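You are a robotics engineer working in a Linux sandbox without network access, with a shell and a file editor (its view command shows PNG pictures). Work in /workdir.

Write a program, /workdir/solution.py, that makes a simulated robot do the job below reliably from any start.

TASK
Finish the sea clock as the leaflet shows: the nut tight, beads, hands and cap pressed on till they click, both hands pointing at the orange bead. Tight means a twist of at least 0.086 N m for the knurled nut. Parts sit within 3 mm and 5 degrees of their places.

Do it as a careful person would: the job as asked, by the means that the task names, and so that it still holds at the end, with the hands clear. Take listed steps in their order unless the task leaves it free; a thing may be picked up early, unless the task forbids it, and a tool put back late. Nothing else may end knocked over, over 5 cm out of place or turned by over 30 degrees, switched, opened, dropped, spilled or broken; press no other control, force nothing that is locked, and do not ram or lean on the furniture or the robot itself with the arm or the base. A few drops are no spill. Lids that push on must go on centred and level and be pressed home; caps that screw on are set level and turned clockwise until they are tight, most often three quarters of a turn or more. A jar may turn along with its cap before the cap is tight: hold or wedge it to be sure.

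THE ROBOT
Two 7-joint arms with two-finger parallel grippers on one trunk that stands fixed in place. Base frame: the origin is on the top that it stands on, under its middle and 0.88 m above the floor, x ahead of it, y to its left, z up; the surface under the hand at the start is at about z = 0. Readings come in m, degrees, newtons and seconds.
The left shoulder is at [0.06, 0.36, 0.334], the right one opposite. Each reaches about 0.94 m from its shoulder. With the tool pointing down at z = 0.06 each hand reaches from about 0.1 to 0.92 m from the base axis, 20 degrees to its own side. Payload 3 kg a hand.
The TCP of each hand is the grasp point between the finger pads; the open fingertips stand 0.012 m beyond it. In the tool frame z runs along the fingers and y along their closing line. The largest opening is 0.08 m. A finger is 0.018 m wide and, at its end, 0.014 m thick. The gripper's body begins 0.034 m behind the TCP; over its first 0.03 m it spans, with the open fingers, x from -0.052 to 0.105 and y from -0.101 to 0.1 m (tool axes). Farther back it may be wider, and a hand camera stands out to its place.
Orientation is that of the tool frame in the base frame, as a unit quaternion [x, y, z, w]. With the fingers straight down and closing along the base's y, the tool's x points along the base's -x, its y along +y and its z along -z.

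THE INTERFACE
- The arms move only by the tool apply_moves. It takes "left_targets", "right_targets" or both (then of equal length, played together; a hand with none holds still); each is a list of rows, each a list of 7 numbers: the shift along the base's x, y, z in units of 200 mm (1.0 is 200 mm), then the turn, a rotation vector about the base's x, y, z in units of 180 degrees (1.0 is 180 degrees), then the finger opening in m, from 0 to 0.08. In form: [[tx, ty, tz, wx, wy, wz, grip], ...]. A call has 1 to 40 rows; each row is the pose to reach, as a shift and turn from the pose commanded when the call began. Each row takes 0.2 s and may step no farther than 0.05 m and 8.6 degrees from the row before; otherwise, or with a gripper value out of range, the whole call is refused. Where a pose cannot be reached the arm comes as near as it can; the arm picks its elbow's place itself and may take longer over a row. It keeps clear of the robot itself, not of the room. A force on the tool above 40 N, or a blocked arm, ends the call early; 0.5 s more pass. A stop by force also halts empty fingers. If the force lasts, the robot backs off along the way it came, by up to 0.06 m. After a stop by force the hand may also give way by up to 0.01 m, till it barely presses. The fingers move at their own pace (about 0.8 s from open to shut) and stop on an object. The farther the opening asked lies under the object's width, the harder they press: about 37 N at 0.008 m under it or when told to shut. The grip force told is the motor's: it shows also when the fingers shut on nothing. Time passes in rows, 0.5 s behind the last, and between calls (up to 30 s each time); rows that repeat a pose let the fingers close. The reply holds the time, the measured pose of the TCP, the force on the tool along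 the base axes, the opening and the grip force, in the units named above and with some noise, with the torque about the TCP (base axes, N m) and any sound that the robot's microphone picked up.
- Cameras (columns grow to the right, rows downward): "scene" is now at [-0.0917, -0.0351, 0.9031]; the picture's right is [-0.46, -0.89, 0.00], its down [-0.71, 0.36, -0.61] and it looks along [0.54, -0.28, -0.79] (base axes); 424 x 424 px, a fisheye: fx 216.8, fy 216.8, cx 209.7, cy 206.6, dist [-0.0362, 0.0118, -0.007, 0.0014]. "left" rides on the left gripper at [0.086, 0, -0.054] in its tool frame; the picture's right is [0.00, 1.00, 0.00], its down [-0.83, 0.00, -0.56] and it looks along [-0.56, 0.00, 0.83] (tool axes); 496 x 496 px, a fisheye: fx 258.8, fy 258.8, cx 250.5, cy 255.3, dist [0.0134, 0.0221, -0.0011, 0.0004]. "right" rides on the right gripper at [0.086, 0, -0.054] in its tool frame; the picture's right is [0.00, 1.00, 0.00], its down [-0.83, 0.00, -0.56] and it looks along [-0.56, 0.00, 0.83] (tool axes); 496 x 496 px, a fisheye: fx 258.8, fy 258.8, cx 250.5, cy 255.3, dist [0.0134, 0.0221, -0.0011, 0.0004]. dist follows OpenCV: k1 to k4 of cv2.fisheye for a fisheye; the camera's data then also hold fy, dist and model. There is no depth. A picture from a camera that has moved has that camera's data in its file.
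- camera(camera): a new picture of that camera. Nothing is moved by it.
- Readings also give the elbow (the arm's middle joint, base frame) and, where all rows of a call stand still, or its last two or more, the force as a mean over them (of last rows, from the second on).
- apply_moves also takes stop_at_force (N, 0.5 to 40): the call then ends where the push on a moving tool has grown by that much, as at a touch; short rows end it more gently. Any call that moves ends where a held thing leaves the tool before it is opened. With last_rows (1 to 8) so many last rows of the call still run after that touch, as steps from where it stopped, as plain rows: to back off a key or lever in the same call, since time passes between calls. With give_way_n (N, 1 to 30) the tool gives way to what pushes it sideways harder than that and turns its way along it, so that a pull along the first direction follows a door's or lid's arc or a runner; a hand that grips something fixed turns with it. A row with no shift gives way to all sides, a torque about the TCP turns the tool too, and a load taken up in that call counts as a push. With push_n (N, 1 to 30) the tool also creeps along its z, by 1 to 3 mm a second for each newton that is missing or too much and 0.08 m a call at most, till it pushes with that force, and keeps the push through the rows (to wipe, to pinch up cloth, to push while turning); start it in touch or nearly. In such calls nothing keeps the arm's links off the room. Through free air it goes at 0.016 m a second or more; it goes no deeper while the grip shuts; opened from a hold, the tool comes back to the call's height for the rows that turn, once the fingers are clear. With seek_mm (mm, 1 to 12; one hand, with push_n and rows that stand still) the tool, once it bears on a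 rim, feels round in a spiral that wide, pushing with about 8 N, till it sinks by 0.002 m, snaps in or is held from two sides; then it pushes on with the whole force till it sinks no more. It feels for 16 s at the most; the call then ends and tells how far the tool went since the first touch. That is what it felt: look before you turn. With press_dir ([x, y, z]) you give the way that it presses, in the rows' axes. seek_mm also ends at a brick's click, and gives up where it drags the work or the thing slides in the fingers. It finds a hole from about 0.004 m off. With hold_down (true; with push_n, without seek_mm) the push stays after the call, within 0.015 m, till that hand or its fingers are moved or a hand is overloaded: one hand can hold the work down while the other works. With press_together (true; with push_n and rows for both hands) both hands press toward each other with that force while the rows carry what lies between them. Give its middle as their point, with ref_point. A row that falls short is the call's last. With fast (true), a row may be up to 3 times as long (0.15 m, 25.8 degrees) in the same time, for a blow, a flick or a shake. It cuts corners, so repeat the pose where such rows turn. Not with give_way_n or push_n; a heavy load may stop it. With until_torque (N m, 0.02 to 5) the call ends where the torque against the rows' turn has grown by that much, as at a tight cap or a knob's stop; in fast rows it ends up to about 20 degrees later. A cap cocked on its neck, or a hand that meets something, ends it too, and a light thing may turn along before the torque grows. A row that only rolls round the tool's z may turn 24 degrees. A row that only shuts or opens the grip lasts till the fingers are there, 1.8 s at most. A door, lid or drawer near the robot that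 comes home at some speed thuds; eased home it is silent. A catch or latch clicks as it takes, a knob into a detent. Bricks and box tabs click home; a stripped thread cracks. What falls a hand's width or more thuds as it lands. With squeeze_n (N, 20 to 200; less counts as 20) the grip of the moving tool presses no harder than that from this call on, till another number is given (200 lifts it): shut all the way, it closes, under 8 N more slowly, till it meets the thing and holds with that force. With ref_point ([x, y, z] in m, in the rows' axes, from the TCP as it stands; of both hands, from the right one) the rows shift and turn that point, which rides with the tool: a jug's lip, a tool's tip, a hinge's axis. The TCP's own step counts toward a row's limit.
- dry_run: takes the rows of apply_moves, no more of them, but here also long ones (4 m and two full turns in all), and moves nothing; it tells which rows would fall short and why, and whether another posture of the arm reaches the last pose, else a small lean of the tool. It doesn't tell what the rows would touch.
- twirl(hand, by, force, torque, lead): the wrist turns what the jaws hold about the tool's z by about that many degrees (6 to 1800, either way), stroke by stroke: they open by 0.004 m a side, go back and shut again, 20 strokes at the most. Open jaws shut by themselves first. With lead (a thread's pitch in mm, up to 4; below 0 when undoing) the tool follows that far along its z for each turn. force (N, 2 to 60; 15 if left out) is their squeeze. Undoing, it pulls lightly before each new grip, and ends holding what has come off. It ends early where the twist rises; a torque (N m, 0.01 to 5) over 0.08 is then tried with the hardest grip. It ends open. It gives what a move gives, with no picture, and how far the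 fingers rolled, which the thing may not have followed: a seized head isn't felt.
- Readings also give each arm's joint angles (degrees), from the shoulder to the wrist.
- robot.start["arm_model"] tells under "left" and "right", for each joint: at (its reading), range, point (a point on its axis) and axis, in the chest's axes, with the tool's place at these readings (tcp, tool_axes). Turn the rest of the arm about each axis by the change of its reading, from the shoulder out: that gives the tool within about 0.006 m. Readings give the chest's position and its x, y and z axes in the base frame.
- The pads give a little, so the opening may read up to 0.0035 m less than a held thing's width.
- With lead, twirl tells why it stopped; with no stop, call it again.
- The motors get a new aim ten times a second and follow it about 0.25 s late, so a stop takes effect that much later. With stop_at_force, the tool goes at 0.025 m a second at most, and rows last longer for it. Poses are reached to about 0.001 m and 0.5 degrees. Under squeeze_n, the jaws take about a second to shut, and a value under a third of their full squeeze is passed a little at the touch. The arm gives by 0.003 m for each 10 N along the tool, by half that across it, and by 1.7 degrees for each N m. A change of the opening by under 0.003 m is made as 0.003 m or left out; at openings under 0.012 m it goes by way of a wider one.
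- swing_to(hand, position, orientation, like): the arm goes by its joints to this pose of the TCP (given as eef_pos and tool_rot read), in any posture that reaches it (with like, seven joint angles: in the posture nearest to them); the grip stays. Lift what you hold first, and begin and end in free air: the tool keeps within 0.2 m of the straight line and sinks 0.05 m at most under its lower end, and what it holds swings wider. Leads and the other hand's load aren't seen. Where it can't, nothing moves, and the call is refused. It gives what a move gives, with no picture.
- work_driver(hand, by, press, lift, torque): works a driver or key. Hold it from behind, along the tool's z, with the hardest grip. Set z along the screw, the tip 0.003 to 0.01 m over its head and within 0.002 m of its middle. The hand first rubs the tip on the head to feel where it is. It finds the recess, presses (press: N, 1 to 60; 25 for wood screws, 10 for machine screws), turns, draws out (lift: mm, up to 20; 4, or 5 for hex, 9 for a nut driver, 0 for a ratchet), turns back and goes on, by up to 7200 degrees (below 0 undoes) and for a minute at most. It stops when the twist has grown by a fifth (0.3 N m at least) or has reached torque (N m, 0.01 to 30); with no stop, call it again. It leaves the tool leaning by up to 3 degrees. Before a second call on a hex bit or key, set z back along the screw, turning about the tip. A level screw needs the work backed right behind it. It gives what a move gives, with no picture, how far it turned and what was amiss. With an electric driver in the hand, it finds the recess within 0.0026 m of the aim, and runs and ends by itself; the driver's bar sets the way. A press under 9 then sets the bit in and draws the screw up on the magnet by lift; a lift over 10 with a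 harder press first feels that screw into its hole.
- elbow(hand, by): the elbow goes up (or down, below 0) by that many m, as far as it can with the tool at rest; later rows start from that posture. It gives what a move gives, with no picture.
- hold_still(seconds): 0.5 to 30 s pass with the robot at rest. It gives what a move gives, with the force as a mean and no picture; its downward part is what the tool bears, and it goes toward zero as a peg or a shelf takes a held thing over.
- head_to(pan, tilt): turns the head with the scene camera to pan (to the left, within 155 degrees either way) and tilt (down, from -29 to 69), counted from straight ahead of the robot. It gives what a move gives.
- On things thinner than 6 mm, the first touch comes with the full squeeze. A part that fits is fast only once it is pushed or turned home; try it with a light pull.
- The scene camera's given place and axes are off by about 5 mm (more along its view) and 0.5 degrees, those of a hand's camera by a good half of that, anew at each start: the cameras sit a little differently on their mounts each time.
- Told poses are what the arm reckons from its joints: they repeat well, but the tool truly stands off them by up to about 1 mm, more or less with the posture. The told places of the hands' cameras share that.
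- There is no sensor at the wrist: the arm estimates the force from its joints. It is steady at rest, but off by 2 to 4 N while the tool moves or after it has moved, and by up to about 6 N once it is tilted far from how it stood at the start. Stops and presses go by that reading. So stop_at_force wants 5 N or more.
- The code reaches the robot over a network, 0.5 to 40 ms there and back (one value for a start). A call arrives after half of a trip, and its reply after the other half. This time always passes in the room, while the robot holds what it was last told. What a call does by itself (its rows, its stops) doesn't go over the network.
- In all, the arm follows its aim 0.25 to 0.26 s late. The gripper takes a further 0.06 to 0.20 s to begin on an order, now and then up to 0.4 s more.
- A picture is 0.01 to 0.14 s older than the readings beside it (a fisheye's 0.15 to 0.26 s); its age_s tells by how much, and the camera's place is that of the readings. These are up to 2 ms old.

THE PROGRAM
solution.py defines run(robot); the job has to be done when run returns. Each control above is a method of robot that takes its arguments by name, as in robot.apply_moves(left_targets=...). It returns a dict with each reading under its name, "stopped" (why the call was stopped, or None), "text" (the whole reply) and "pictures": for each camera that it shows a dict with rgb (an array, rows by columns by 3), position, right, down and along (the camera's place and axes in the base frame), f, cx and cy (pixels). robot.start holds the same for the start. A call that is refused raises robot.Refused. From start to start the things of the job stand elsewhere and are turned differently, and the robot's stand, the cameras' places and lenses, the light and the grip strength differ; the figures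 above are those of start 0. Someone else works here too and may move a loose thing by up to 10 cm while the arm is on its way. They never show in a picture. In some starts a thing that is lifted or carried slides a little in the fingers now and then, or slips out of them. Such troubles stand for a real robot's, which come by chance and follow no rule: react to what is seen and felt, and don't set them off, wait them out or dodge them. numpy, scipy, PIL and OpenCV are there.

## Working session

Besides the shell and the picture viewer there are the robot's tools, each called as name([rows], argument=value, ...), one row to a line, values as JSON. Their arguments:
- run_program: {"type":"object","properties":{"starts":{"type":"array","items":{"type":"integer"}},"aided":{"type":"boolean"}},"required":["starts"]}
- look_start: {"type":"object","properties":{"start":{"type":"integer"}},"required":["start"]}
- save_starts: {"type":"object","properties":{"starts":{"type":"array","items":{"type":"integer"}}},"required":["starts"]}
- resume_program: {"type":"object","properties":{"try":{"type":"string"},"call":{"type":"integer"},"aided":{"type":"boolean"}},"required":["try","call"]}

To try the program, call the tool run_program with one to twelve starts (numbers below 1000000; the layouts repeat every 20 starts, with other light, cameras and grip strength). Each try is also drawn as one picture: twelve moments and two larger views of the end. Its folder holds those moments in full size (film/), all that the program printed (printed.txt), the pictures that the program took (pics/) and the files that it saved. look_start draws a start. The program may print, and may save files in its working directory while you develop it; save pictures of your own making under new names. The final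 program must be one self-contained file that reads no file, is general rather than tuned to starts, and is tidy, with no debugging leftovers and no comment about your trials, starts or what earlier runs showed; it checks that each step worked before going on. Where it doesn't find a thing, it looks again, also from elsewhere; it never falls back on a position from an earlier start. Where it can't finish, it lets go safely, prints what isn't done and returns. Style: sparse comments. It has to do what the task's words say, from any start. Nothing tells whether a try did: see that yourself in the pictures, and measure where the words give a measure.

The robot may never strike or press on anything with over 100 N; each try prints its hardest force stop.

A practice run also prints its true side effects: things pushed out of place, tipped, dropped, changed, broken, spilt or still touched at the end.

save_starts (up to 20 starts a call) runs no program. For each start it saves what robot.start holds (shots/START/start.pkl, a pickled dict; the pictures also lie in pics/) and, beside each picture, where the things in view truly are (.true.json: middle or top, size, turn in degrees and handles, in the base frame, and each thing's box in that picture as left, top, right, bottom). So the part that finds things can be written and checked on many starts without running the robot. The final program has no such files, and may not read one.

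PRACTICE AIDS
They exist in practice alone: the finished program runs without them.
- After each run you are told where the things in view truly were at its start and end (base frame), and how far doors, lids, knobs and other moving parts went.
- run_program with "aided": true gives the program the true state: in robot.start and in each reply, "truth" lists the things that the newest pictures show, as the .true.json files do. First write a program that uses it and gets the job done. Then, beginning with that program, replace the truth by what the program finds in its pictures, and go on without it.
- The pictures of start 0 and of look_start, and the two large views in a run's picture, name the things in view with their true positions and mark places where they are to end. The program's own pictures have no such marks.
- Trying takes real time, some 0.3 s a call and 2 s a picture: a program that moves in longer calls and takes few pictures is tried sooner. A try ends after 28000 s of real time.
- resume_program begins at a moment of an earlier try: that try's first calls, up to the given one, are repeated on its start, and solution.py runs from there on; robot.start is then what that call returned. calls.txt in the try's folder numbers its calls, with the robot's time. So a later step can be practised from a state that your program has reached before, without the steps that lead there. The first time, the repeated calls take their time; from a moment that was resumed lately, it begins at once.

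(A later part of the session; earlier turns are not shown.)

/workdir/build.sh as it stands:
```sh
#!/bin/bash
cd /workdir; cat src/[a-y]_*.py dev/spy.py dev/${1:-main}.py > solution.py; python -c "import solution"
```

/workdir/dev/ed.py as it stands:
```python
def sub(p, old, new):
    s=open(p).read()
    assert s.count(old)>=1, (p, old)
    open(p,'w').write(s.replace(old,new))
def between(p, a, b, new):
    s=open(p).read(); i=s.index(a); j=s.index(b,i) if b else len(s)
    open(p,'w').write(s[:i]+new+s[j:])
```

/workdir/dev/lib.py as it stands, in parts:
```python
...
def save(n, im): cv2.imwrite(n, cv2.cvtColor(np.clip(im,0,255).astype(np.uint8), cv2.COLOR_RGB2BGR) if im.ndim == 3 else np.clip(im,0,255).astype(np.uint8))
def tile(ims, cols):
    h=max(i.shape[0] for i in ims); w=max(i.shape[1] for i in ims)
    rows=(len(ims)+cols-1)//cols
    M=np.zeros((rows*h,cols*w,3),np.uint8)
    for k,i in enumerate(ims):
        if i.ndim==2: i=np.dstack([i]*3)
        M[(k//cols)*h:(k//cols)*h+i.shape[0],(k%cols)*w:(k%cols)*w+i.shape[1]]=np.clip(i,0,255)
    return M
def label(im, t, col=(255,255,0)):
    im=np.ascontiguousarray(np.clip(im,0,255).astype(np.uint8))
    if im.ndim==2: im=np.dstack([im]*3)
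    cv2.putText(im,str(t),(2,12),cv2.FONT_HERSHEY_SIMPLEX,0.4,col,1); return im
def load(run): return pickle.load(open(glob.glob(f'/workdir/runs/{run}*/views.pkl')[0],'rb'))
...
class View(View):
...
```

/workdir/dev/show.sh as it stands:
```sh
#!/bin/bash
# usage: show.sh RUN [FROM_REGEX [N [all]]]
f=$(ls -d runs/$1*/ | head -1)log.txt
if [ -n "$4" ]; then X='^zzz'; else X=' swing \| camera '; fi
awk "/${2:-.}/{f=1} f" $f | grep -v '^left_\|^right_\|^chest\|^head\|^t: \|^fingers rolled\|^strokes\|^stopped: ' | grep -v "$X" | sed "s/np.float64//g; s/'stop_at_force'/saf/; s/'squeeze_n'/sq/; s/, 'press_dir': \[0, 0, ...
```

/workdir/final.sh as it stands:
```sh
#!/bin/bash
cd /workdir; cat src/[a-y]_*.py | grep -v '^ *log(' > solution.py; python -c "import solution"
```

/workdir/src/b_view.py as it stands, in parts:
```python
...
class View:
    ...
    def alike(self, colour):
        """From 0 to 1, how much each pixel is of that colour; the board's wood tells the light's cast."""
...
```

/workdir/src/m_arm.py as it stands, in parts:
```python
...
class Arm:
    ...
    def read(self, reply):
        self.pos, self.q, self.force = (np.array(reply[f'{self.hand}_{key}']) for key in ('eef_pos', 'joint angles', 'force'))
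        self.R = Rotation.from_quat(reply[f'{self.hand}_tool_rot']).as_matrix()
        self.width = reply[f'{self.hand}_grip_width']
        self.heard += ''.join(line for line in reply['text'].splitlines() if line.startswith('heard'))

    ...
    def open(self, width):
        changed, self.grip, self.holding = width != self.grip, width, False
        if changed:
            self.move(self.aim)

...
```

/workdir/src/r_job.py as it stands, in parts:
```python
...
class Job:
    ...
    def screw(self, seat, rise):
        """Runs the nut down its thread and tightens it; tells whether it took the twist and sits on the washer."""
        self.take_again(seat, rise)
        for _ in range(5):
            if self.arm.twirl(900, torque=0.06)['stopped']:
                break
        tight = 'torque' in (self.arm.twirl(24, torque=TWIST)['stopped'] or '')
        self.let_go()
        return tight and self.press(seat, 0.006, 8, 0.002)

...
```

```bash
cd /workdir && ./build.sh && python - <<'E'
exec(open('dev/lib.py').read())
import json
d='runs/047_start110/pics'
F=sorted(glob.glob(d+'/*.png'),key=lambda f:int(os.path.basename(f).split('_')[0]))
ims=[]
for f in F[3:]:
    p=json.load(open(f[:-3]+'json'))
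    if p['position'][2]<0.125:
        p['rgb']=cv2.imread(f)[...,::-1]; v=View(p,np.zeros(7)); print(os.path.basename(f),p['position'],np.round(v.wood,2))
        ims+= [label(cv2.resize(v.rgb,(330,330)),os.path.basename(f)),cv2.resize(v.alike('brass')*255,(330,330))]
    if len(ims)>=6: break
save('/tmp/a.png',tile(ims,6))
E
```

```text
103_left.png [0.2564, 0.4527, 0.0822] [0.23 0.41 4.37]
132_right.png [0.2048, 0.2089, 0.1127] [0.19 0.37 4.49]
213_right.png [0.324, 0.3862, 0.0673] [0.26 0.42 4.16]
```

View /tmp/a.png

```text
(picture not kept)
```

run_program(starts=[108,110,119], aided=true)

```text
start 108: the program ran to its end; ended at 917 s after 525 calls; force stops 0; side effects: none; picture: runs/048_start108/film.png
truly, at the start (base frame, m): clock face middle [0.282, -0.018, 0.041], turned 76.0 degrees; washer middle [0.353, 0.125, 0.019], turned -90.0 degrees; knurled nut middle [0.297, 0.125, 0.014], turned -90.0 degrees; short hand middle [0.2, -0.156, 0.014], turned -102.0 degrees; long hand middle [0.269, -0.185, 0.014], turned 5.0 degrees; spindle cap middle [0.211, -0.279, 0.015], turned -61.0 degrees; orange hour bead middle [0.353, 0.245, 0.015], turned -90.0 degrees; white hour bead middle [0.345, 0.21, 0.015], turned 155.0 degrees; white hour bead middle [0.25, 0.315, 0.007], turned -7.0 degrees; white hour bead middle [0.211, 0.192, 0.015], turned 47.0 degrees; resin stirrer head middle [0.396, 0.45, 0.299], slid to 0.0 (shut 0.0, open 0.11); sea clock leaflet middle [0.497, -0.07, 0.133], turned -90.0 degrees; resin stirrer paddle middle [0.348, 0.45, 0.184], turned to 0.0 degrees (shut 0.0, open 360.0); resin stirrer plug middle [0.673, 0.35, 0.24], turned -90.0 degrees; paint shaker rubber cup middle [0.453, 0.23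, 0.082], slid to -0.0 (shut 0.0, open 0.004); paint shaker plug middle [0.673, 0.15, 0.24], turned -90.0 degrees
truly, at the end (base frame, m): clock face middle [0.279, -0.019, 0.041], turned 80.0 degrees; knurled nut middle [0.279, -0.019, 0.042], turned -48.0 degrees; short hand middle [0.26, -0.015, 0.052], turned 79.0 degrees; long hand middle [0.248, -0.013, 0.062], turned 79.0 degrees; spindle cap middle [0.279, -0.019, 0.073], turned 164.0 degrees; orange hour bead middle [0.214, -0.007, 0.041], turned -21.0 degrees; white hour bead middle [0.291, 0.046, 0.041], turned -130.0 degrees; white hour bead middle [0.267, -0.084, 0.041], turned -17.0 degrees; white hour bead middle [0.344, -0.031, 0.041], turned 92.0 degrees; ink bottle middle [0.565, -0.397, 0.578], turned -108.0 degrees; ink bottle middle [0.568, -0.35, 0.578], turned -110.0 degrees; ink bottle middle [0.569, -0.304, 0.578], turned -58.0 degrees; ink bottle middle [0.567, -0.445, 0.578], turned -112.0 degrees; ink bottle middle [0.567, -0.252, 0.578], turned -100.0 degrees; ink bottle middle [0.566, -0.493, 0.578], turned -91.0 degrees; resin stirrer head middle [0.396, 0.45, 0.299], slid to 0.0 (shut 0.0, open 0.11)
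truly, parts that move: resin stirrer head slides from 0 (shut) to 110 (open) mm: 0 at the start, 0 to 0 on the way, 0 at the end; resin stirrer paddle turns from 0 (shut) to 360 (open) degrees: 0 at the start, 0 to 0 on the way, 0 at the end; paint shaker rubber cup slides from 0 (shut) to 4 (open) mm: -0 at the start, -0 to -0 on the way, -0 at the end; resin stirrer power switch turns from 0 (shut) to 40 (open) degrees: -0 at the start, -0 to -0 on the way, -0 at the end; resin bench first stack first drawer slides from 0 (shut) to 380 (open) mm: 0 at the start, 0 to 0 on the way, 0 at the end; ultraviolet lamp tray slides from 0 (shut) to 130 (open) mm: 0 at the start, 0 to 0 on the way, 0 at the end; ultraviolet lamp start button slides from 0 (shut) to 3 (open) mm: -0 at the start, -0 to -0 on the way, -0 at the end
The clock is finished.

start 110: the program ran to its end; ended at 1367 s after 779 calls; force stops 0; side effects: none; picture: runs/048_start110/film.png
truly, at the start (base frame, m): clock face middle [0.257, 0.307, 0.041], turned 93.0 degrees; washer middle [0.353, 0.425, 0.019], turned -90.0 degrees; knurled nut middle [0.297, 0.425, 0.014], turned -90.0 degrees; short hand middle [0.202, 0.154, 0.014], turned -67.0 degrees; long hand middle [0.291, 0.103, 0.014], turned 151.0 degrees; spindle cap middle [0.222, 0.051, 0.015], turned 11.0 degrees; orange hour bead middle [0.368, 0.559, 0.015], turned 77.0 degrees; white hour bead middle [0.34, 0.508, 0.015], turned 34.0 degrees; white hour bead middle [0.171, 0.57, 0.007], turned 126.0 degrees; white hour bead middle [0.279, 0.512, 0.015], turned 64.0 degrees; paint shaker plug middle [0.673, 0.45, 0.24], turned -90.0 degrees; ink bottle middle [0.569, -0.003, 0.578], turned -58.0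 degrees; ink bottle middle [0.567, 0.048, 0.578], turned -100.0 degrees; resin stirrer head middle [0.396, 0.75, 0.299], slid to 0.0 (shut 0.0, open 0.11); ink bottle middle [0.568, -0.05, 0.578], turned -110.0 degrees; paint shaker rubber cup middle [0.453, 0.53, 0.082], slid to -0.0 (shut 0.0, open 0.004)
truly, at the end (base frame, m): clock face middle [0.245, 0.3, 0.041], turned 108.0 degrees; knurled nut middle [0.245, 0.3, 0.042], turned -102.0 degrees; short hand middle [0.227, 0.294, 0.052], turned 108.0 degrees; long hand middle [0.216, 0.291, 0.062], turned 108.0 degrees; spindle cap middle [0.245, 0.3, 0.073], turned 146.0 degrees; orange hour bead middle [0.183, 0.28, 0.042], turned -26.0 degrees; white hour bead middle [0.225, 0.363, 0.041], turned -172.0 degrees; white hour bead middle [0.266, 0.237, 0.041], turned -21.0 degrees; white hour bead middle [0.308, 0.32, 0.041], turned 142.0 degrees; ink bottle middle [0.567, -0.193, 0.578], turned -91.0 degrees; ink bottle middle [0.567, -0.145, 0.578], turned -112.0 degrees; ink bottle middle [0.565, -0.097, 0.578], turned -108.0 degrees; ink bottle middle [0.568, -0.05, 0.578], turned -110.0 degrees; ink bottle middle [0.567, 0.048, 0.578], turned -100.0 degrees; ink bottle middle [0.569, -0.003, 0.578], turned -58.0 degrees
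truly, parts that move: resin stirrer head slides from 0 (shut) to 110 (open) mm: 0 at the start, 0 to 0 on the way, 0 at the end; paint shaker rubber cup slides from 0 (shut) to 4 (open) mm: -0 at the start, -0 to -0 on the way, -0 at the end; ultraviolet lamp start button slides from 0 (shut) to 3 (open) mm: -0 at the start, -0 to -0 on the way, -0 at the end; ultraviolet lamp tray slides from 0 (shut) to 130 (open) mm: 0 at the start, 0 to 0 on the way, 0 at the end; resin stirrer power switch turns from 0 (shut) to 40 (open) degrees: -0 at the start, -0 to -0 on the way, -0 at the end; resin stirrer paddle turns from 0 (shut) to 360 (open) degrees: 0 at the start, 0 to 0 on the way, 0 at the end; resin bench first stack first drawer slides from 0 (shut) to 380 (open) mm: 0 at the start, 0 to 0 on the way, 0 at the end
orange bead at 12 o'clock: it does not find its pin
The clock is finished.

start 119: the program ran to its end; ended at 739 s after 418 calls; force stops 0; side effects: none; picture: runs/048_start119/film.png
truly, at the start (base frame, m): clock face middle [0.181, 0.001, 0.041], turned -12.0 degrees; washer middle [0.324, 0.137, 0.019], turned -90.0 degrees; knurled nut middle [0.242, 0.132, 0.014], turned -177.0 degrees; short hand middle [0.254, -0.121, 0.014], turned -90.0 degrees; long hand middle [0.298, -0.182, 0.014], turned -90.0 degrees; spindle cap middle [0.232, -0.2, 0.015], turned -96.0 degrees; orange hour bead middle [0.325, 0.257, 0.015], turned -90.0 degrees; white hour bead middle [0.327, 0.219, 0.015], turned -36.0 degrees; white hour bead middle [0.203, 0.285, 0.015], turned 8.0 degrees; white hour bead middle [0.19, 0.232, 0.015], turned 147.0 degrees; resin stirrer head middle [0.396, 0.45, 0.299], slid to 0.0 (shut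 0.0, open 0.11); resin stirrer paddle middle [0.348, 0.45, 0.184], turned to 0.0 degrees (shut 0.0, open 360.0); sea clock leaflet middle [0.533, -0.056, 0.133], turned -89.0 degrees; paint shaker plug middle [0.673, 0.15, 0.24], turned -90.0 degrees; paint shaker rubber cup middle [0.453, 0.23, 0.082], slid to -0.0 (shut 0.0, open 0.004); resin stirrer power switch middle [0.399, 0.398, 0.035], turned to -0.0 degrees (shut 0.0, open 40.0)
truly, at the end (base frame, m): clock face middle [0.183, 0.001, 0.041], turned -14.0 degrees; knurled nut middle [0.183, 0.001, 0.042], turned 179.0 degrees; short hand middle [0.187, 0.02, 0.052], turned -13.0 degrees; long hand middle [0.191, 0.031, 0.062], turned -14.0 degrees; spindle cap middle [0.183, 0.001, 0.073], turned -96.0 degrees; orange hour bead middle [0.199, 0.066, 0.041], turned -115.0 degrees; white hour bead middle [0.247, -0.014, 0.041], turned 7.0 degrees; white hour bead middle [0.119, 0.017, 0.042], turned 21.0 degrees; white hour bead middle [0.168, -0.063, 0.041], turned -93.0 degrees; ink bottle middle [0.565, -0.397, 0.578], turned -108.0 degrees; ink bottle middle [0.568, -0.35, 0.578], turned -110.0 degrees; ink bottle middle [0.569, -0.303, 0.578], turned -58.0 degrees; ink bottle middle [0.567, -0.445, 0.578], turned -112.0 degrees; ink bottle middle [0.567, -0.252, 0.578], turned -100.0 degrees; ink bottle middle [0.567, -0.493, 0.578], turned -91.0 degrees; resin stirrer head middle [0.396, 0.45, 0.299], slid to 0.0 (shut 0.0, open 0.11)
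truly, parts that move: resin stirrer head slides from 0 (shut) to 110 (open) mm: 0 at the start, 0 to 0 on the way, 0 at the end; resin stirrer paddle turns from 0 (shut) to 360 (open) degrees: 0 at the start, 0 to 0 on the way, 0 at the end; paint shaker rubber cup slides from 0 (shut) to 4 (open) mm: -0 at the start, -0 to -0 on the way, -0 at the end; resin stirrer power switch turns from 0 (shut) to 40 (open) degrees: -0 at the start, -0 to -0 on the way, -0 at the end; resin bench first stack first drawer slides from 0 (shut) to 380 (open) mm: 0 at the start, 0 to 0 on the way, 0 at the end; ultraviolet lamp tray slides from 0 (shut) to 130 (open) mm: 0 at the start, 0 to 0 on the way, 0 at the end; ultraviolet lamp start button slides from 0 (shut) to 3 (open) mm: -0 at the start, -0 to -0 on the way, -0 at the end
The clock is finished.
```

```bash
cd /workdir; for s in 108 110 119; do echo -n "$s snaps: "; grep -c 'heard: snap' runs/048_start$s/log.txt; done; dev/show.sh 048_start119 '========= white bead at 9' 200 | awk '/====.*short/{exit} f{print} /^NEAR/{f=1}' | tail -n +5 | cut -c1-150 | sed 's/F \[[-0-9.]*,[-0-9.]*,/F[/; s/ Tz [-0-9.]*//'; echo; dev/show.sh 048_start110 '========= orange' 300 | awk '/====.*white/{exit} {print}' | tail -32 | cut -c1-170 | sed 's/F \[[-0-9.]*,[-0-9.]*,/F[/; s/ Tz [-0-9.]*//'
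```

```text
108 snaps: 7
110 snaps: 6
119 snaps: 6
TRACK few dots 3
TRACK [183.16   0.39  35.3 ] 76.98 [0.3 0.1 0.3 0.1 0.2]
#248 r t539/669 [118.9,14.7,114.8] y-44.8 p30.0 F[0.9] w 13.9  
#249 r t541/671 [118.8,15.5,62.0] y-44.8 p30.0 F[1.5] w 13.9  
#250 r t542/673 [118.6,15.3,54.0] y-44.8 p30.0 F[-0.2] w 13.9 {saf: 6} 
#251 r t543/675 [118.5,15.4,53.0] y-44.9 p29.9 F[0.0] w 13.9  
#252 r t544/677 [118.6,15.5,52.6] y-44.8 p30.0 F[0.1] w 13.9  
#253 r t544/679 [118.1,15.4,52.0] y-44.9 p30.1 F[3.9] w 13.9  
#254 r t545/680 [118.2,15.4,52.1] y-44.9 p30.1 F[4.0] w 13.9  
#255 r t546/682 [117.6,15.4,50.9] y-44.8 p30.1 F[7.0] w 13.9  
#256 r t547/684 [116.8,15.4,49.6] y-44.8 p30.1 F[8.2] w 13.9  
#257 r t548/686 [118.8,15.5,52.4] y-44.9 p30.1 F[6.7] w 13.9  
#258 r t549/688 [118.9,15.4,52.6] y-44.9 p30.0 F[0.6] w 22.9  
#259 r t551/689 [119.0,15.4,114.9] y-44.9 p30.0 F[-1.1] w 22.9  
TRACK few dots 3
#261 r t553/691 [118.9,15.4,114.6] y-44.9 p30.0 F[-1.2] w 79.9  
TRACK [183.24   0.56  35.3 ] 76.87 [0.1 0.1 0.1 0.2 0.3 0.2 0. ]
SEAT white bead at 9 o'clock 0.52 -0.6
#264 r t557/695 [226.8,-43.4,114.9] y14.9 p0.0 F[0.5] w 0.0  
TRACK few dots 3
TRACK [183.52   0.36  35.3 ] 76.92 [0.2 0.2 0.2 0.2 0.3 0.4]
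#272 r t567/704 [119.3,15.3,114.7] y-44.9 p29.8 F[-0.2] w 0.0  
#273 r t568/705 [119.1,15.3,72.4] y-44.8 p29.9 F[-0.5] w 0.0  
#274 r t570/707 [119.4,15.4,63.4] y-44.9 p29.9 F[2.2] w 0.0 {saf: 6} ['stopped in row 7 (right hand): the force on the tool changed b
#275 r t571/708 [119.4,15.4,63.2] y-44.8 p29.9 F[4.3] w 0.0  
#276 r t572/710 [119.1,15.4,62.8] y-44.8 p29.9 F[5.0] w 0.0  
#277 r t573/711 [118.4,15.0,61.9] y-44.8 p29.9 F[5.8] w 0.0  
#278 r t573/713 [118.4,15.1,61.4] y-44.8 p29.9 F[5.9] w 0.0  
#279 r t574/715 [118.1,15.4,60.5] y-44.7 p30.1 F[9.1] w 0.0  
#280 r t575/717 [117.5,15.6,60.0] y-44.7 p30.1 F[9.3] w 0.0  
#281 r t576/718 [117.4,15.6,59.4] y-44.7 p30.2 F[11.1] w 0.0  
#282 r t576/720 [116.9,15.4,58.2] y-44.8 p30.2 F[10.7] w 0.0  
#283 r t577/722 [117.8,15.0,56.4] y-44.8 p30.0 F[6.7] w 0.0  
#284 r t578/724 [119.0,15.3,55.6] y-44.8 p29.8 F[8.1] w 0.0  
#285 r t579/725 [119.0,15.2,55.5] y-44.8 p29.8 F[11.1] w 0.0  
#286 r t579/727 [118.9,15.2,55.4] y-44.8 p29.9 F[14.4] w 0.0  
#287 r t580/728 [118.9,15.1,55.3] y-44.8 p29.9 F[18.1] w 0.0  
#288 r t581/730 [118.9,15.1,55.2] y-44.8 p29.9 F[21.5] w 0.0  
#289 r t582/732 [118.9,15.0,55.1] y-44.7 p30.0 F[24.7] w 0.0  
#290 r t582/733 [118.9,15.0,55.1] y-44.7 p30.0 F[28.4] w 0.0  
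#291 r t583/735 [118.9,15.0,55.1] y-44.7 p30.0 F[31.5] w 0.0  
#292 r t584/737 [119.8,15.3,58.2] y-44.8 p29.8 F[4.2] w 0.0  
FELT -7.5
#293 r t586/741 [119.0,15.0,65.1] y-44.8 p29.8 F[-0.7] w 0.0  
#294 r t588/742 [118.8,15.1,114.8] y-44.9 p30.0 F[-0.7] w 0.0  
TRACK few dots 3
#296 r t590/745 [118.8,15.2,114.6] y-44.9 p30.0 F[-0.9] w 79.6  
TRACK [183.54   0.92  35.3 ] 76.7 [0.1 0.3 0.4 0.5 0.2 0.1 0. ]
SEAT white bead at 9 o'clock 0.53 0.3

#312 r t701/857 [190.7,288.3,52.1] y-180.0 p-15.2 F[10.6] w 13.4  
#313 r t701/859 [190.6,288.2,52.0] y-180.0 p-15.1 F[13.1] w 13.4  
#314 r t702/860 [190.6,287.8,52.8] y-180.0 p-15.1 F[2.8] w 13.4  
#315 r t703/861 [190.6,287.7,53.3] y-180.0 p-15.1 F[0.9] w 23.5  
#316 r t705/863 [190.4,287.4,114.8] y-180.1 p-15.1 F[0.5] w 23.5  
TRACK [253.87 306.26  35.3 ] -163.77 [0.2 0.3 0.5 0.2 0.2]
SEAT orange bead at 12 o'clock 0.74 0.4
#318 r t707/865 [190.3,287.5,115.9] y-180.0 p-15.1 F[-1.4] w 0.0  
#319 r t707/865 [190.3,287.5,115.9] y-180.0 p-15.1 F[-1.3] w 0.0  
#320 r t709/866 [190.2,288.1,71.8] y-180.0 p-15.2 F[-0.5] w 0.0  
#321 r t711/868 [190.5,288.5,62.0] y-180.0 p-15.1 F[2.7] w 0.0 {saf: 6} 
#322 r t711/869 [190.5,288.6,61.8] y-180.0 p-15.1 F[5.6] w 0.0  
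#323 r t712/871 [191.1,288.8,61.2] y-180.0 p-15.1 F[7.3] w 0.0  
#324 r t713/873 [191.4,288.9,60.9] y-180.0 p-15.1 F[8.3] w 0.0  
#325 r t714/874 [191.3,289.0,60.8] y-180.0 p-15.1 F[10.5] w 0.0  
#326 r t714/876 [191.3,289.1,60.7] y-180.0 p-15.1 F[12.8] w 0.0  
#327 r t715/877 [191.2,289.2,60.7] y-180.0 p-15.1 F[15.0] w 0.0  
#328 r t716/879 [191.2,289.1,60.7] y-180.0 p-15.1 F[17.6] w 0.0  
#329 r t716/881 [191.2,289.2,60.7] y-180.0 p-15.1 F[19.7] w 0.0  
#330 r t717/882 [191.3,289.1,60.7] y-180.0 p-14.9 F[20.6] w 0.0  
#331 r t718/884 [191.2,289.3,60.6] y-180.0 p-14.9 F[22.5] w 0.0  
#332 r t719/885 [191.3,289.3,60.6] y-180.2 p-14.9 F[24.6] w 0.0  
#333 r t719/887 [191.1,289.5,60.6] y-180.0 p-14.9 F[27.0] w 0.0  
#334 r t720/889 [191.2,289.6,60.6] y-180.0 p-14.9 F[26.9] w 0.0  
#335 r t721/890 [191.3,289.6,60.5] y-180.0 p-14.9 F[29.0] w 0.0  
#336 r t722/892 [191.1,289.8,60.4] y-180.0 p-14.9 F[31.2] w 0.0  
#337 r t722/893 [190.5,287.6,62.7] y-180.0 p-15.1 F[-2.6] w 0.0  
FELT -1.2
#338 r t723/894 [190.5,287.6,64.9] y-180.0 p-15.1 F[-2.8] w 0.0  
#339 r t725/895 [190.7,287.2,114.7] y-180.1 p-15.2 F[-0.7] w 0.0  
TRACK [253.93 307.1   35.3 ] -163.97 [0.3 0.1 0.2 0.1 0.2]
SEAT orange bead at 12 o'clock 0.73 0.7
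```

```bash
cd /workdir && cat > dev/snaps.py <<'E'
import glob,re,sys
tot={}
for d in sorted(sum((glob.glob('runs/'+g) for g in sys.argv[1:]),[])):
    try: L=open(d+'/log.txt').read()
    except: continue
    secs=L.split('========= ')[1:]
    for i,sec in enumerate(secs):
        name=sec.split('\n')[0]
        if name in('washer','nut'): continue
        rows=[(l,re.search(r'pitch (\S+) F (\[.*?\]).* w ([\d.]+)',l)) for l in sec.split('\n')]
        snap=[k for k,(l,m) in enumerate(rows) if 'heard: snap' in l]
        felt=[k for k,(l,m) in enumerate(rows) if l.startswith('FELT')]
        if snap:
            m=rows[snap[0]][1]; key=('tips' if float(m[3])<10 else 'grip',round(float(m[1])/5)*5); tot[key]=tot.get(key,0)+1
        for k in felt:
            seg=[(l,m) for l,m in rows[max(k-30,0):k] if m and float(m[3])<10]
            sn=[j for j,(l,m) in enumerate(seg) if 'snap' in l]
            F=eval(seg[sn[0]-1][1][2]) if sn else max((eval(m[2]) for l,m in seg),key=lambda f:f[2])
            if not sn or abs(float(seg[-1][1][1]))>5 or F[2]>16: print(d[5:],name[:5],name[-10:-8],'pitch',round(float(seg[-1][1][1])),'SNAP' if sn else 'none',F,rows[k][0])
print(sorted(tot.items()))
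E
python dev/snaps.py '039_*' '04[0-8]_*'
```

```text
040_start40 cap  pitch 0 SNAP [-2.2, 5.4, 18.0] FELT 0.4
042_start59 white  9 pitch 0 none [-4.1, 2.3, 7.3] FELT -6.3
043_start44 long  l pitch 0 SNAP [-0.7, 5.5, 17.2] FELT 0.6
044_start79 white  9 pitch 30 SNAP [-1.0, -2.4, 30.6] FELT -9.4
048_start110 orang 12 pitch -15 none [-2.6, -9.6, 31.2] FELT -1.2
048_start119 white  9 pitch 30 none [-4.4, -1.7, 31.5] FELT -7.5
[(('grip', -25), 2), (('grip', 0), 223), (('grip', 15), 2), (('grip', 30), 3), (('tips', 0), 26), (('tips', 30), 1)]
```

```bash
cd /workdir && cat > dev/seq.py <<'E'
import sys,json,glob,os,numpy as np
d='runs/'+sys.argv[1]; lo,hi=int(sys.argv[2]),int(sys.argv[3]); out=[]; t0=0
for l in open(d+'/calls.txt'):
    n,t,_,name=l.split()[:4]; n=int(n); dt=float(t)-t0; t0=float(t)
    if not lo<=n<=hi: continue
    if name=='camera':
        f=glob.glob(f'{d}/pics/{n:03d}_*.json')[0]; p=json.load(open(f))
        R=np.column_stack([p['right'],p['down'],p['along']])@np.array([[0,1,0],[-.8273,0,-.5617],[-.5617,0,.8273]]); tcp=np.array(p['position'])-R@[.086,0,-.054]
        out.append('[%d%s %d,%d,%d y%d p%d]'%(n,os.path.basename(f).split('_')[1][0],*np.round(tcp*1000),round((np.degrees(np.arctan2(R[1,1],R[0,1]))+90)%360-180),round(np.degrees(np.arcsin(R[2,0])))))
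    else: out.append(name[0]+('%.1f'%dt if name[0] in 'as' and len(sys.argv)>4 else ''))
print(''.join(out))
E
python dev/seq.py 047_start119 190 420
```

```text
Traceback (most recent call last):
  File "/workdir/dev/seq.py", line 7, in <module>
    f=glob.glob(f'{d}/pics/{n:03d}_*.json')[0]; p=json.load(open(f))
      ~~~~~~~~~~~~~~~~~~~~~~~~~~~~~~~~~~~~~^^^
IndexError: list index out of range
```

```bash
cd /workdir && python - <<'E'
exec(open('dev/ed.py').read())
sub('dev/seq.py',"    if not lo<=n<=hi: continue\n","    k+=name=='camera'\n    if not lo<=n<=hi: continue\n")
sub('dev/seq.py',"for l in open(","k=-1; F=sorted((f for f in glob.glob(d+'/pics/*.json') if not os.path.basename(f).startswith('000_')),key=lambda f:int(os.path.basename(f).split('_')[0]))\nfor l in open(")
sub('dev/seq.py',"f=glob.glob(f'{d}/pics/{n:03d}_*.json')[0];","f=F[k];")
E
python dev/seq.py 047_start119 215 400
```

```text
sdadada[222r 204,286,61 y155 p-15]aaaasdaaaaas[235r 256,219,115 y90 p0]s[237r 246,221,115 y45 p0]s[239r 316,122,115 y45 p0]s[241r 304,244,116 y105 p0]asda[246r 256,135,61 y105 p0]aaaasd[253r 170,-62,116 y-135 p0]aaaaaaa[261r 169,-62,115 y-135 p0]ass[265r 168,150,115 y-105 p0]s[267r 147,185,116 y-60 p20]sss[271r 297,161,115 y0 p0]s[273r 312,217,115 y-45 p0]asda[278r 191,233,62 y-45 p30]aas[282r 243,-57,115 y-45 p0]as[285r 314,-257,135 y0 p10]s[287r 255,-204,136 y0 p20]s[289r 305,-153,135 y0 p0]s[291r 256,-100,136 y0 p20]s[293r 305,-48,135 y0 p0]s[295r 255,4,136 y0 p20]s[297r 306,56,135 y0 p0]s[299r 256,108,135 y0 p20]s[301r 306,160,135 y0 p0]s[303r 256,212,135 y0 p20]s[305r 306,264,135 y0 p0]s[307r 268,167,115 y0 p0]s[309r 194,161,115 y0 p0]s[311r 296,120,115 y15 p0]s[313r 310,176,115 y-30 p0]asda[318r 182,166,62 y25 p30]aaaasd[325r 118,16,116 y30 p30]s[327r 257,46,115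 y30 p0]sdaaaaaaaaaaaa[342r 118,16,116 y30 p30]as[345r 220,-21,115 y30 p0]asd[349r 119,17,115 y-45 p30]s[351r 244,-57,116 y-45 p0]sdaaaaaaaaaaaaaaaaa[371r 120,16,115 y-45 p30]as[374r 229,-42,115 y15 p0]ssssss[381l 183,4,115 y-11 p0]s[383l 194,-13,130 y-56 p30]s[385l 238,29,115 y-66 p0]s[387l 165,30,115 y-76 p0]ss[390l 230,-51,130 y-131 p30]ss[393l 183,4,115 y-171 p0]s[395l 183,4,115 y109 p0]s[397l 214,-37,115 y105 p0]asd
```

```bash
cd /workdir && python dev/seq.py 047_start119 262 372 t | sed 's/\[\(28[5-9]\|29[0-9]\|30[0-5]\)r[^]]*\]/./g'; echo; python dev/seq.py 047_start119 1 215 | sed 's/\[[0-9]*\([rl]\) [-0-9]*,[-0-9]*,13[56] y0 p[0-9]*\]/\1/g'
```

```text
a1.4s1.6s1.3[265r 168,150,115 y-105 p0]s2.3[267r 147,185,116 y-60 p20]s2.9s2.9s2.8[271r 297,161,115 y0 p0]s1.8[273r 312,217,115 y-45 p0]a2.3s2.1da1.1[278r 191,233,62 y-45 p30]a1.0a1.5s2.1[282r 243,-57,115 y-45 p0]a1.2s2.8.s1.1.s1.3.s1.2.s1.2.s1.3.s1.3.s1.4.s1.3.s1.3.s1.3.s7.8[307r 268,167,115 y0 p0]s1.1[309r 194,161,115 y0 p0]s1.5[311r 296,120,115 y15 p0]s1.8[313r 310,176,115 y-30 p0]a2.6s2.2da1.2[318r 182,166,62 y25 p30]a0.8a1.7a0.9a2.4s1.6d[325r 118,16,116 y30 p30]s1.4[327r 257,46,115 y30 p0]s1.4da0.8a1.5a1.6a1.2a0.7a0.7a0.8a0.7a0.7a0.8a1.3a2.0[342r 118,16,116 y30 p30]a1.2s1.5[345r 220,-21,115 y30 p0]a1.8s2.7d[349r 119,17,115 y-45 p30]s2.8[351r 244,-57,116 y-45 p0]s2.7da0.7a1.3a2.3a0.7a0.8a0.7a0.7a0.8a0.7a0.8a0.7a0.7a0.8a0.9a0.7a2.6a1.9[371r 120,16,115 y-45 p30]a1.4

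aaaass[7r 300,0,300 y0 p25]s[9r 300,80,301 y0 p25]s[11r 180,-3,115 y11 p0]s[13r 191,13,130 y57 p30]s[15r 185,1,116 y66 p0]s[17r 238,-17,115 y76 p0]s[19r 227,-28,130 y132 p30]ss[22r 181,-3,115 y171 p0]s[24r 180,-3,115 y-109 p0]sss[28r 243,-58,115 y-45 p0]srsrsrsrsrsrsrsrsrsrsrs[52r 302,222,115 y105 p0]s[54r 334,255,116 y45 p0]s[56r 351,134,115 y45 p0]ss[59r 325,173,115 y150 p0]assda[65r 324,139,63 y5 p0]aaaasd[72r 182,2,115 y-15 p0]aaaaaa[79r 182,2,117 y-15 p0]as[82r 326,110,115 y-15 p0]asda[87r 244,133,61 y-5 p0]aaaasd[94r 182,2,115 y-15 p0]aaaaa[100r 182,3,116 y-15 p0]aaaaattttaa[112r 182,2,115 y15 p0]asd[116r 182,2,115 y-15 p0]aaaattaaasd[128r 182,3,115 y-15 p0]aaaaaaaaa[138r 182,2,115 y-15 p0]asss[143r 325,173,115 y-90 p0]assda[149r 326,259,60 y130 p0]aaaasd[156r 196,67,115 y105 p0]aaaaaaaa[165r 195,67,118 y105 p0]as[168r 305,303,115 y105 p0]ss[171r 352,290,115 y15 p0]ss[174r 304,236,115 y90 p0]s[176r 342,284,115 y135 p0]assda[182r 323,224,60 y-30 p0]aaaasd[189r 241,-11,115 y15 p0]aaaaaaaaaaaaa[203r 240,-11,117 y15 p0]ass[207r 290,286,115 y0 p0]s[209r 221,274,115 y0 p20]s[211r 305,213,115 y0 p0]s[213r 330,264,115 y-45 p0]as
```

```bash
cd /workdir && sed -n '104,124p' runs/047_start119/calls.txt | awk '{printf "%s:%s %s; ", $1,$2,substr($4,1,2)}'; echo; for r in 043_start79 042_start43 048_start119; do grep 'twirl' runs/$r/log.txt | sed "s/'force': 15, 'lead': 1.0//; s/ pitch [-0-9.]*//; s/^ *//; s/ w [0-9.]*//; s/twirl r t[0-9/]*//; s/ Tz [-0-9.]*//; s/'torque'//; s/fingers //; s/the twist at the wrist//" | cut -c1-190; echo; done; grep -h 'stopped' runs/04[0-8]*/log.txt | grep -v 'as much as was asked\|left the tool\|rose to the torque' | sed 's/.*stopped/stopped/' | cut -c1-100 | sed 's/row [0-9]* ([a-z]* hand)//' | sort | uniq -c
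```

```text
104:138.8 ap; 105:139.7 ap; 106:205.9 tw; 107:275.1 tw; 108:334.2 tw; 109:340.9 tw; 110:341.8 ap; 111:343.8 ap; 112:344.1 ca; 113:345.2 ap; 114:346.6 sw; 115:346.7 dr; 116:347.0 ca; 117:347.8 ap; 118:348.9 ap; 119:350.6 ap; 120:351.8 ap; 121:363.5 tw; 122:375.5 tw; 123:376.8 ap; 124:378.5 ap; 
#97  [180.8, -0.0, 56.1] yaw -75.2 F [-0.9, -2.8, -0.3] {'by': 900, : 0.06, } ['rolled: 780.0', 'strokes: 5']
#98  [180.8, -1.1, 53.3] yaw -75.3 F [0.0, -2.3, 1.4] {'by': 900, : 0.06, } ['rolled: 900.0', 'strokes: 6']
#99  [181.2, -2.6, 50.1] yaw 30.3 F [0.5, -1.7, -0.1] {'by': 900, : 0.06, } ['rolled: 492.0', 'strokes: 5', 'stopped:  rose to the torque asked for']
#100  [181.3, -2.6, 50.0] yaw 6.0 F [-0.8, -2.0, 0.3] {'by': 24, : 0.14, } ['rolled: 24.0', 'strokes: 1']
#112  [181.0, -2.9, 56.1] yaw 7.1 F [0.0, -1.3, -0.5] {'by': 900, : 0.06, } ['rolled: 3.0', 'strokes: 2', 'stopped:  rose to the torque asked for']
#113  [181.2, -2.9, 56.0] yaw 6.7 F [-0.2, -1.3, 1.3] {'by': 24, : 0.14, } ['rolled: 1.0', 'strokes: 2', 'stopped:  rose to the torque asked for']

#196  [273.1, 38.3, 55.5] yaw -80.3 F [-0.2, 0.8, -0.8] {'by': 900, : 0.06, } ['rolled: 800.0', 'strokes: 5']
#197  [273.9, 37.7, 52.1] yaw -80.8 F [0.1, 1.4, 0.1] {'by': 900, : 0.06, } ['rolled: 900.0', 'strokes: 6']
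#198  [274.2, 38.7, 50.5] yaw -164.9 F [0.0, 0.4, -0.7] {'by': 900, : 0.06, } ['rolled: 420.0', 'strokes: 7', 'stopped:  rose to the torque asked for']
#199  [274.2, 38.6, 50.4] yaw -189.2 F [0.0, 0.1, -1.3] {'by': 24, : 0.14, } ['rolled: 24.0', 'strokes: 1']
#212  [274.2, 38.4, 56.2] yaw 0.9 F [-0.3, -0.2, -0.6] {'by': 900, : 0.06, } ['rolled: 0.0', 'strokes: 2', 'stopped:  rose to the torque asked for']
#213  [274.4, 38.4, 55.7] yaw -22.8 F [-0.6, -0.1, -1.8] {'by': 24, : 0.14, } ['rolled: 24.0', 'strokes: 2']
#225  [273.7, 39.2, 54.4] yaw 0.2 F [0.0, 1.4, 0.2] {'by': 900, : 0.06, } ['rolled: 0.0', 'strokes: 2', 'stopped:  rose to the torque asked for']
#226  [273.7, 39.2, 54.2] yaw -0.6 F [0.1, 0.0, -0.1] {'by': 24, : 0.14, } ['rolled: 1.0', 'strokes: 2', 'stopped:  rose to the torque asked for']

#104  [181.9, 2.2, 57.8] yaw -75.6 F [0.1, 2.0, 0.1] {'by': 900, : 0.06, } ['rolled: 780.0', 'strokes: 5']
#105  [182.1, 0.7, 56.0] yaw -75.5 F [0.1, 1.2, 0.7] {'by': 900, : 0.06, } ['rolled: 720.0', 'strokes: 5']
#106  [182.5, 0.4, 53.8] yaw 38.3 F [0.7, 1.0, -0.5] {'by': 900, : 0.06, } ['rolled: 647.0', 'strokes: 8', 'stopped:  rose to the torque asked for']
#107  [182.8, 0.6, 53.7] yaw 21.6 F [-1.0, 0.2, 0.2] {'by': 24, : 0.14, } ['rolled: 9.0', 'strokes: 2', 'stopped:  rose to the torque asked for']

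     59 stopped in : it sank and bears again, or is held from two sides; the commanded pos
     38 stopped in : it sank and bears again, or is held from two sides; the commanded pose
```

```bash
cd /workdir && cat > solution.py <<'E'
def run(robot):
    print([l for l in robot.start['text'].splitlines() if l.startswith(('stop', 'heard', 'right_eef', 'right_force'))])
E
```

```text
(no output)
```

resume_program(try="047_start119", call=370)

```text
start 119: the program ran to its end; ended at 693 s after 0 calls; force stops 0; side effects: none; picture: runs/049_start119/film.png
truly, at the start (base frame, m): clock face middle [0.181, 0.001, 0.041], turned -12.0 degrees; washer middle [0.324, 0.137, 0.019], turned -90.0 degrees; knurled nut middle [0.242, 0.132, 0.014], turned -177.0 degrees; short hand middle [0.254, -0.121, 0.014], turned -90.0 degrees; long hand middle [0.298, -0.182, 0.014], turned -90.0 degrees; spindle cap middle [0.232, -0.2, 0.015], turned -96.0 degrees; orange hour bead middle [0.325, 0.257, 0.015], turned -90.0 degrees; white hour bead middle [0.327, 0.219, 0.015], turned -36.0 degrees; white hour bead middle [0.203, 0.285, 0.015], turned 8.0 degrees; white hour bead middle [0.19, 0.232, 0.015], turned 147.0 degrees; resin stirrer head middle [0.396, 0.45, 0.299], slid to 0.0 (shut 0.0, open 0.11); resin stirrer paddle middle [0.348, 0.45, 0.184], turned to 0.0 degrees (shut 0.0, open 360.0); sea clock leaflet middle [0.533, -0.056, 0.133], turned -89.0 degrees; paint shaker plug middle [0.673, 0.15, 0.24], turned -90.0 degrees; paint shaker rubber cup middle [0.453, 0.23, 0.082], slid to -0.0 (shut 0.0, open 0.004); resin stirrer power switch middle [0.399, 0.398, 0.035], turned to -0.0 degrees (shut 0.0, open 40.0)
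truly, at the end (base frame, m): clock face middle [0.183, 0.003, 0.041], turned -11.0 degrees; washer middle [0.182, 0.002, 0.036], turned -111.0 degrees; knurled nut middle [0.183, 0.003, 0.042], turned 171.0 degrees; short hand middle [0.254, -0.121, 0.014], turned -90.0 degrees; long hand middle [0.298, -0.182, 0.014], turned -90.0 degrees; spindle cap middle [0.233, -0.2, 0.015], turned -96.0 degrees; orange hour bead middle [0.196, 0.067, 0.041], turned -114.0 degrees; white hour bead middle [0.247, -0.01, 0.041], turned 7.0 degrees; white hour bead middle [0.17, -0.062, 0.042], turned 62.0 degrees; white hour bead middle [0.118, 0.016, 0.042], turned 136.0 degrees; clock making board middle [0.256, 0.003, 0.011], turned -90.0 degrees; resin stirrer head middle [0.396, 0.45, 0.299], slid to 0.0 (shut 0.0, open 0.11); resin bench first stack first drawer middle [0.119, 0.326, -0.134], slid to 0.0 (shut 0.0, open 0.38); paint shaker rubber cup middle [0.453, 0.23, 0.082], slid to -0.0 (shut 0.0, open 0.004); paint shaker middle [0.453, 0.23, 0.035], turned -90.0 degrees; sea clock leaflet middle [0.533, -0.056, 0.133], turned -89.0 degrees
truly, parts that move: resin stirrer head slides from 0 (shut) to 110 (open) mm: 0 at the start, 0 to 0 on the way, 0 at the end; resin stirrer paddle turns from 0 (shut) to 360 (open) degrees: 0 at the start, 0 to 0 on the way, 0 at the end; paint shaker rubber cup slides from 0 (shut) to 4 (open) mm: -0 at the start, -0 to -0 on the way, -0 at the end; resin stirrer power switch turns from 0 (shut) to 40 (open) degrees: -0 at the start, -0 to -0 on the way, -0 at the end; resin bench first stack first drawer slides from 0 (shut) to 380 (open) mm: 0 at the start, 0 to 0 on the way, 0 at the end; ultraviolet lamp tray slides from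 0 (shut) to 130 (open) mm: 0 at the start, 0 to 0 on the way, 0 at the end; ultraviolet lamp start button slides from 0 (shut) to 3 (open) mm: -0 at the start, -0 to -0 on the way, -0 at the end
['right_eef_pos: [0.1186, 0.016, 0.1111]', 'right_force: [2.2, 1.9, -1.0]']
```

```bash
cd /workdir && ./final.sh && python dev/seq.py 047_start119 372 510 t | sed 's/a0\.[6-8]/./g'; grep -rl 'stops so far' runs/0[0-3]*/printed.txt runs/0[0-3]*/log.txt 2>/dev/null | head -3; grep -rh 'stops so far' runs/0[0-3]*/printed.txt 2>/dev/null | sort | uniq -c | sort -rn | head -3 | cut -c1-200
```

```text
a1.4s2.7[374r 229,-42,115 y15 p0]s2.0s1.8s1.6s1.7s1.6s1.7[381l 183,4,115 y-11 p0]s2.0[383l 194,-13,130 y-56 p30]s1.8[385l 238,29,115 y-66 p0]s1.1[387l 165,30,115 y-76 p0]s1.3s1.5[390l 230,-51,130 y-131 p30]s1.8s1.4[393l 183,4,115 y-171 p0]s2.7[395l 183,4,115 y109 p0]s1.5[397l 214,-37,115 y105 p0]a1.7s3.0da1.2[402l 234,-119,60 y-158 p0].a1.7a0.9a2.6s2.4s1.1d[410l 182,4,115 y-79 p0][411l 182,4,115 y-79 p0].a1.0a3.3[415l 182,4,64 y-79 p0].......a1.0a1.7[425l 182,4,115 y-78 p0]a1.5s1.2s2.2[429l 290,-264,115 y-75 p0]a1.7s2.2s2.2da1.1[435l 266,-181,60 y157 p0].a1.7a1.2a2.5s2.4s1.1d[443l 182,5,115 y-124 p0][444l 182,5,115 y-124 p0].a0.9a2.4[448l 182,4,75 y-124 p0]......a0.9a1.5[457l 182,5,115 y-124 p0]a1.2s1.4s2.5[461l 276,-273,115 y-60 p0]da6.9da6.9[466l 224,-275,115 y-150 p0]s1.5[468l 166,-168,115 y-150 p0]s3.9s1.0[471l 242,-239,115 y-15 p0]a2.2s1.0da1.2[476l 231,-199,60 y-15 p0].a1.8a0.9a2.5s1.9s1.0d[484l 181,4,114 y-15 p0].a0.9a1.3.......a1.4a1.4[497l 181,5,115 y-15 p0]s1.8s1.7s1.5
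runs/005_start0/printed.txt
runs/008_start0/printed.txt
runs/012_start0/printed.txt
      4 stops so far: 1, the hardest at 51 N
      1 z 0.0590 t 224.5 [0.2753, 0.0693, 0.0591] j7 -171.6 F [1.3, -2.4, -0.2] T [0.05, 0.32, 0.06] w 0.0 11.8 ['hardest press of base, trunk or arm so far: 49 N', 'stops so far: 6, the hardest at 60
      1 z 0.0580 t 225.4 [0.2754, 0.0691, 0.0579] j7 -171.4 F [0.8, -2.1, 0.0] T [0.07, 0.22, 0.04] w 0.0 12.4 ['hardest press of base, trunk or arm so far: 49 N', 'stops so far: 6, the hardest at 60 
```

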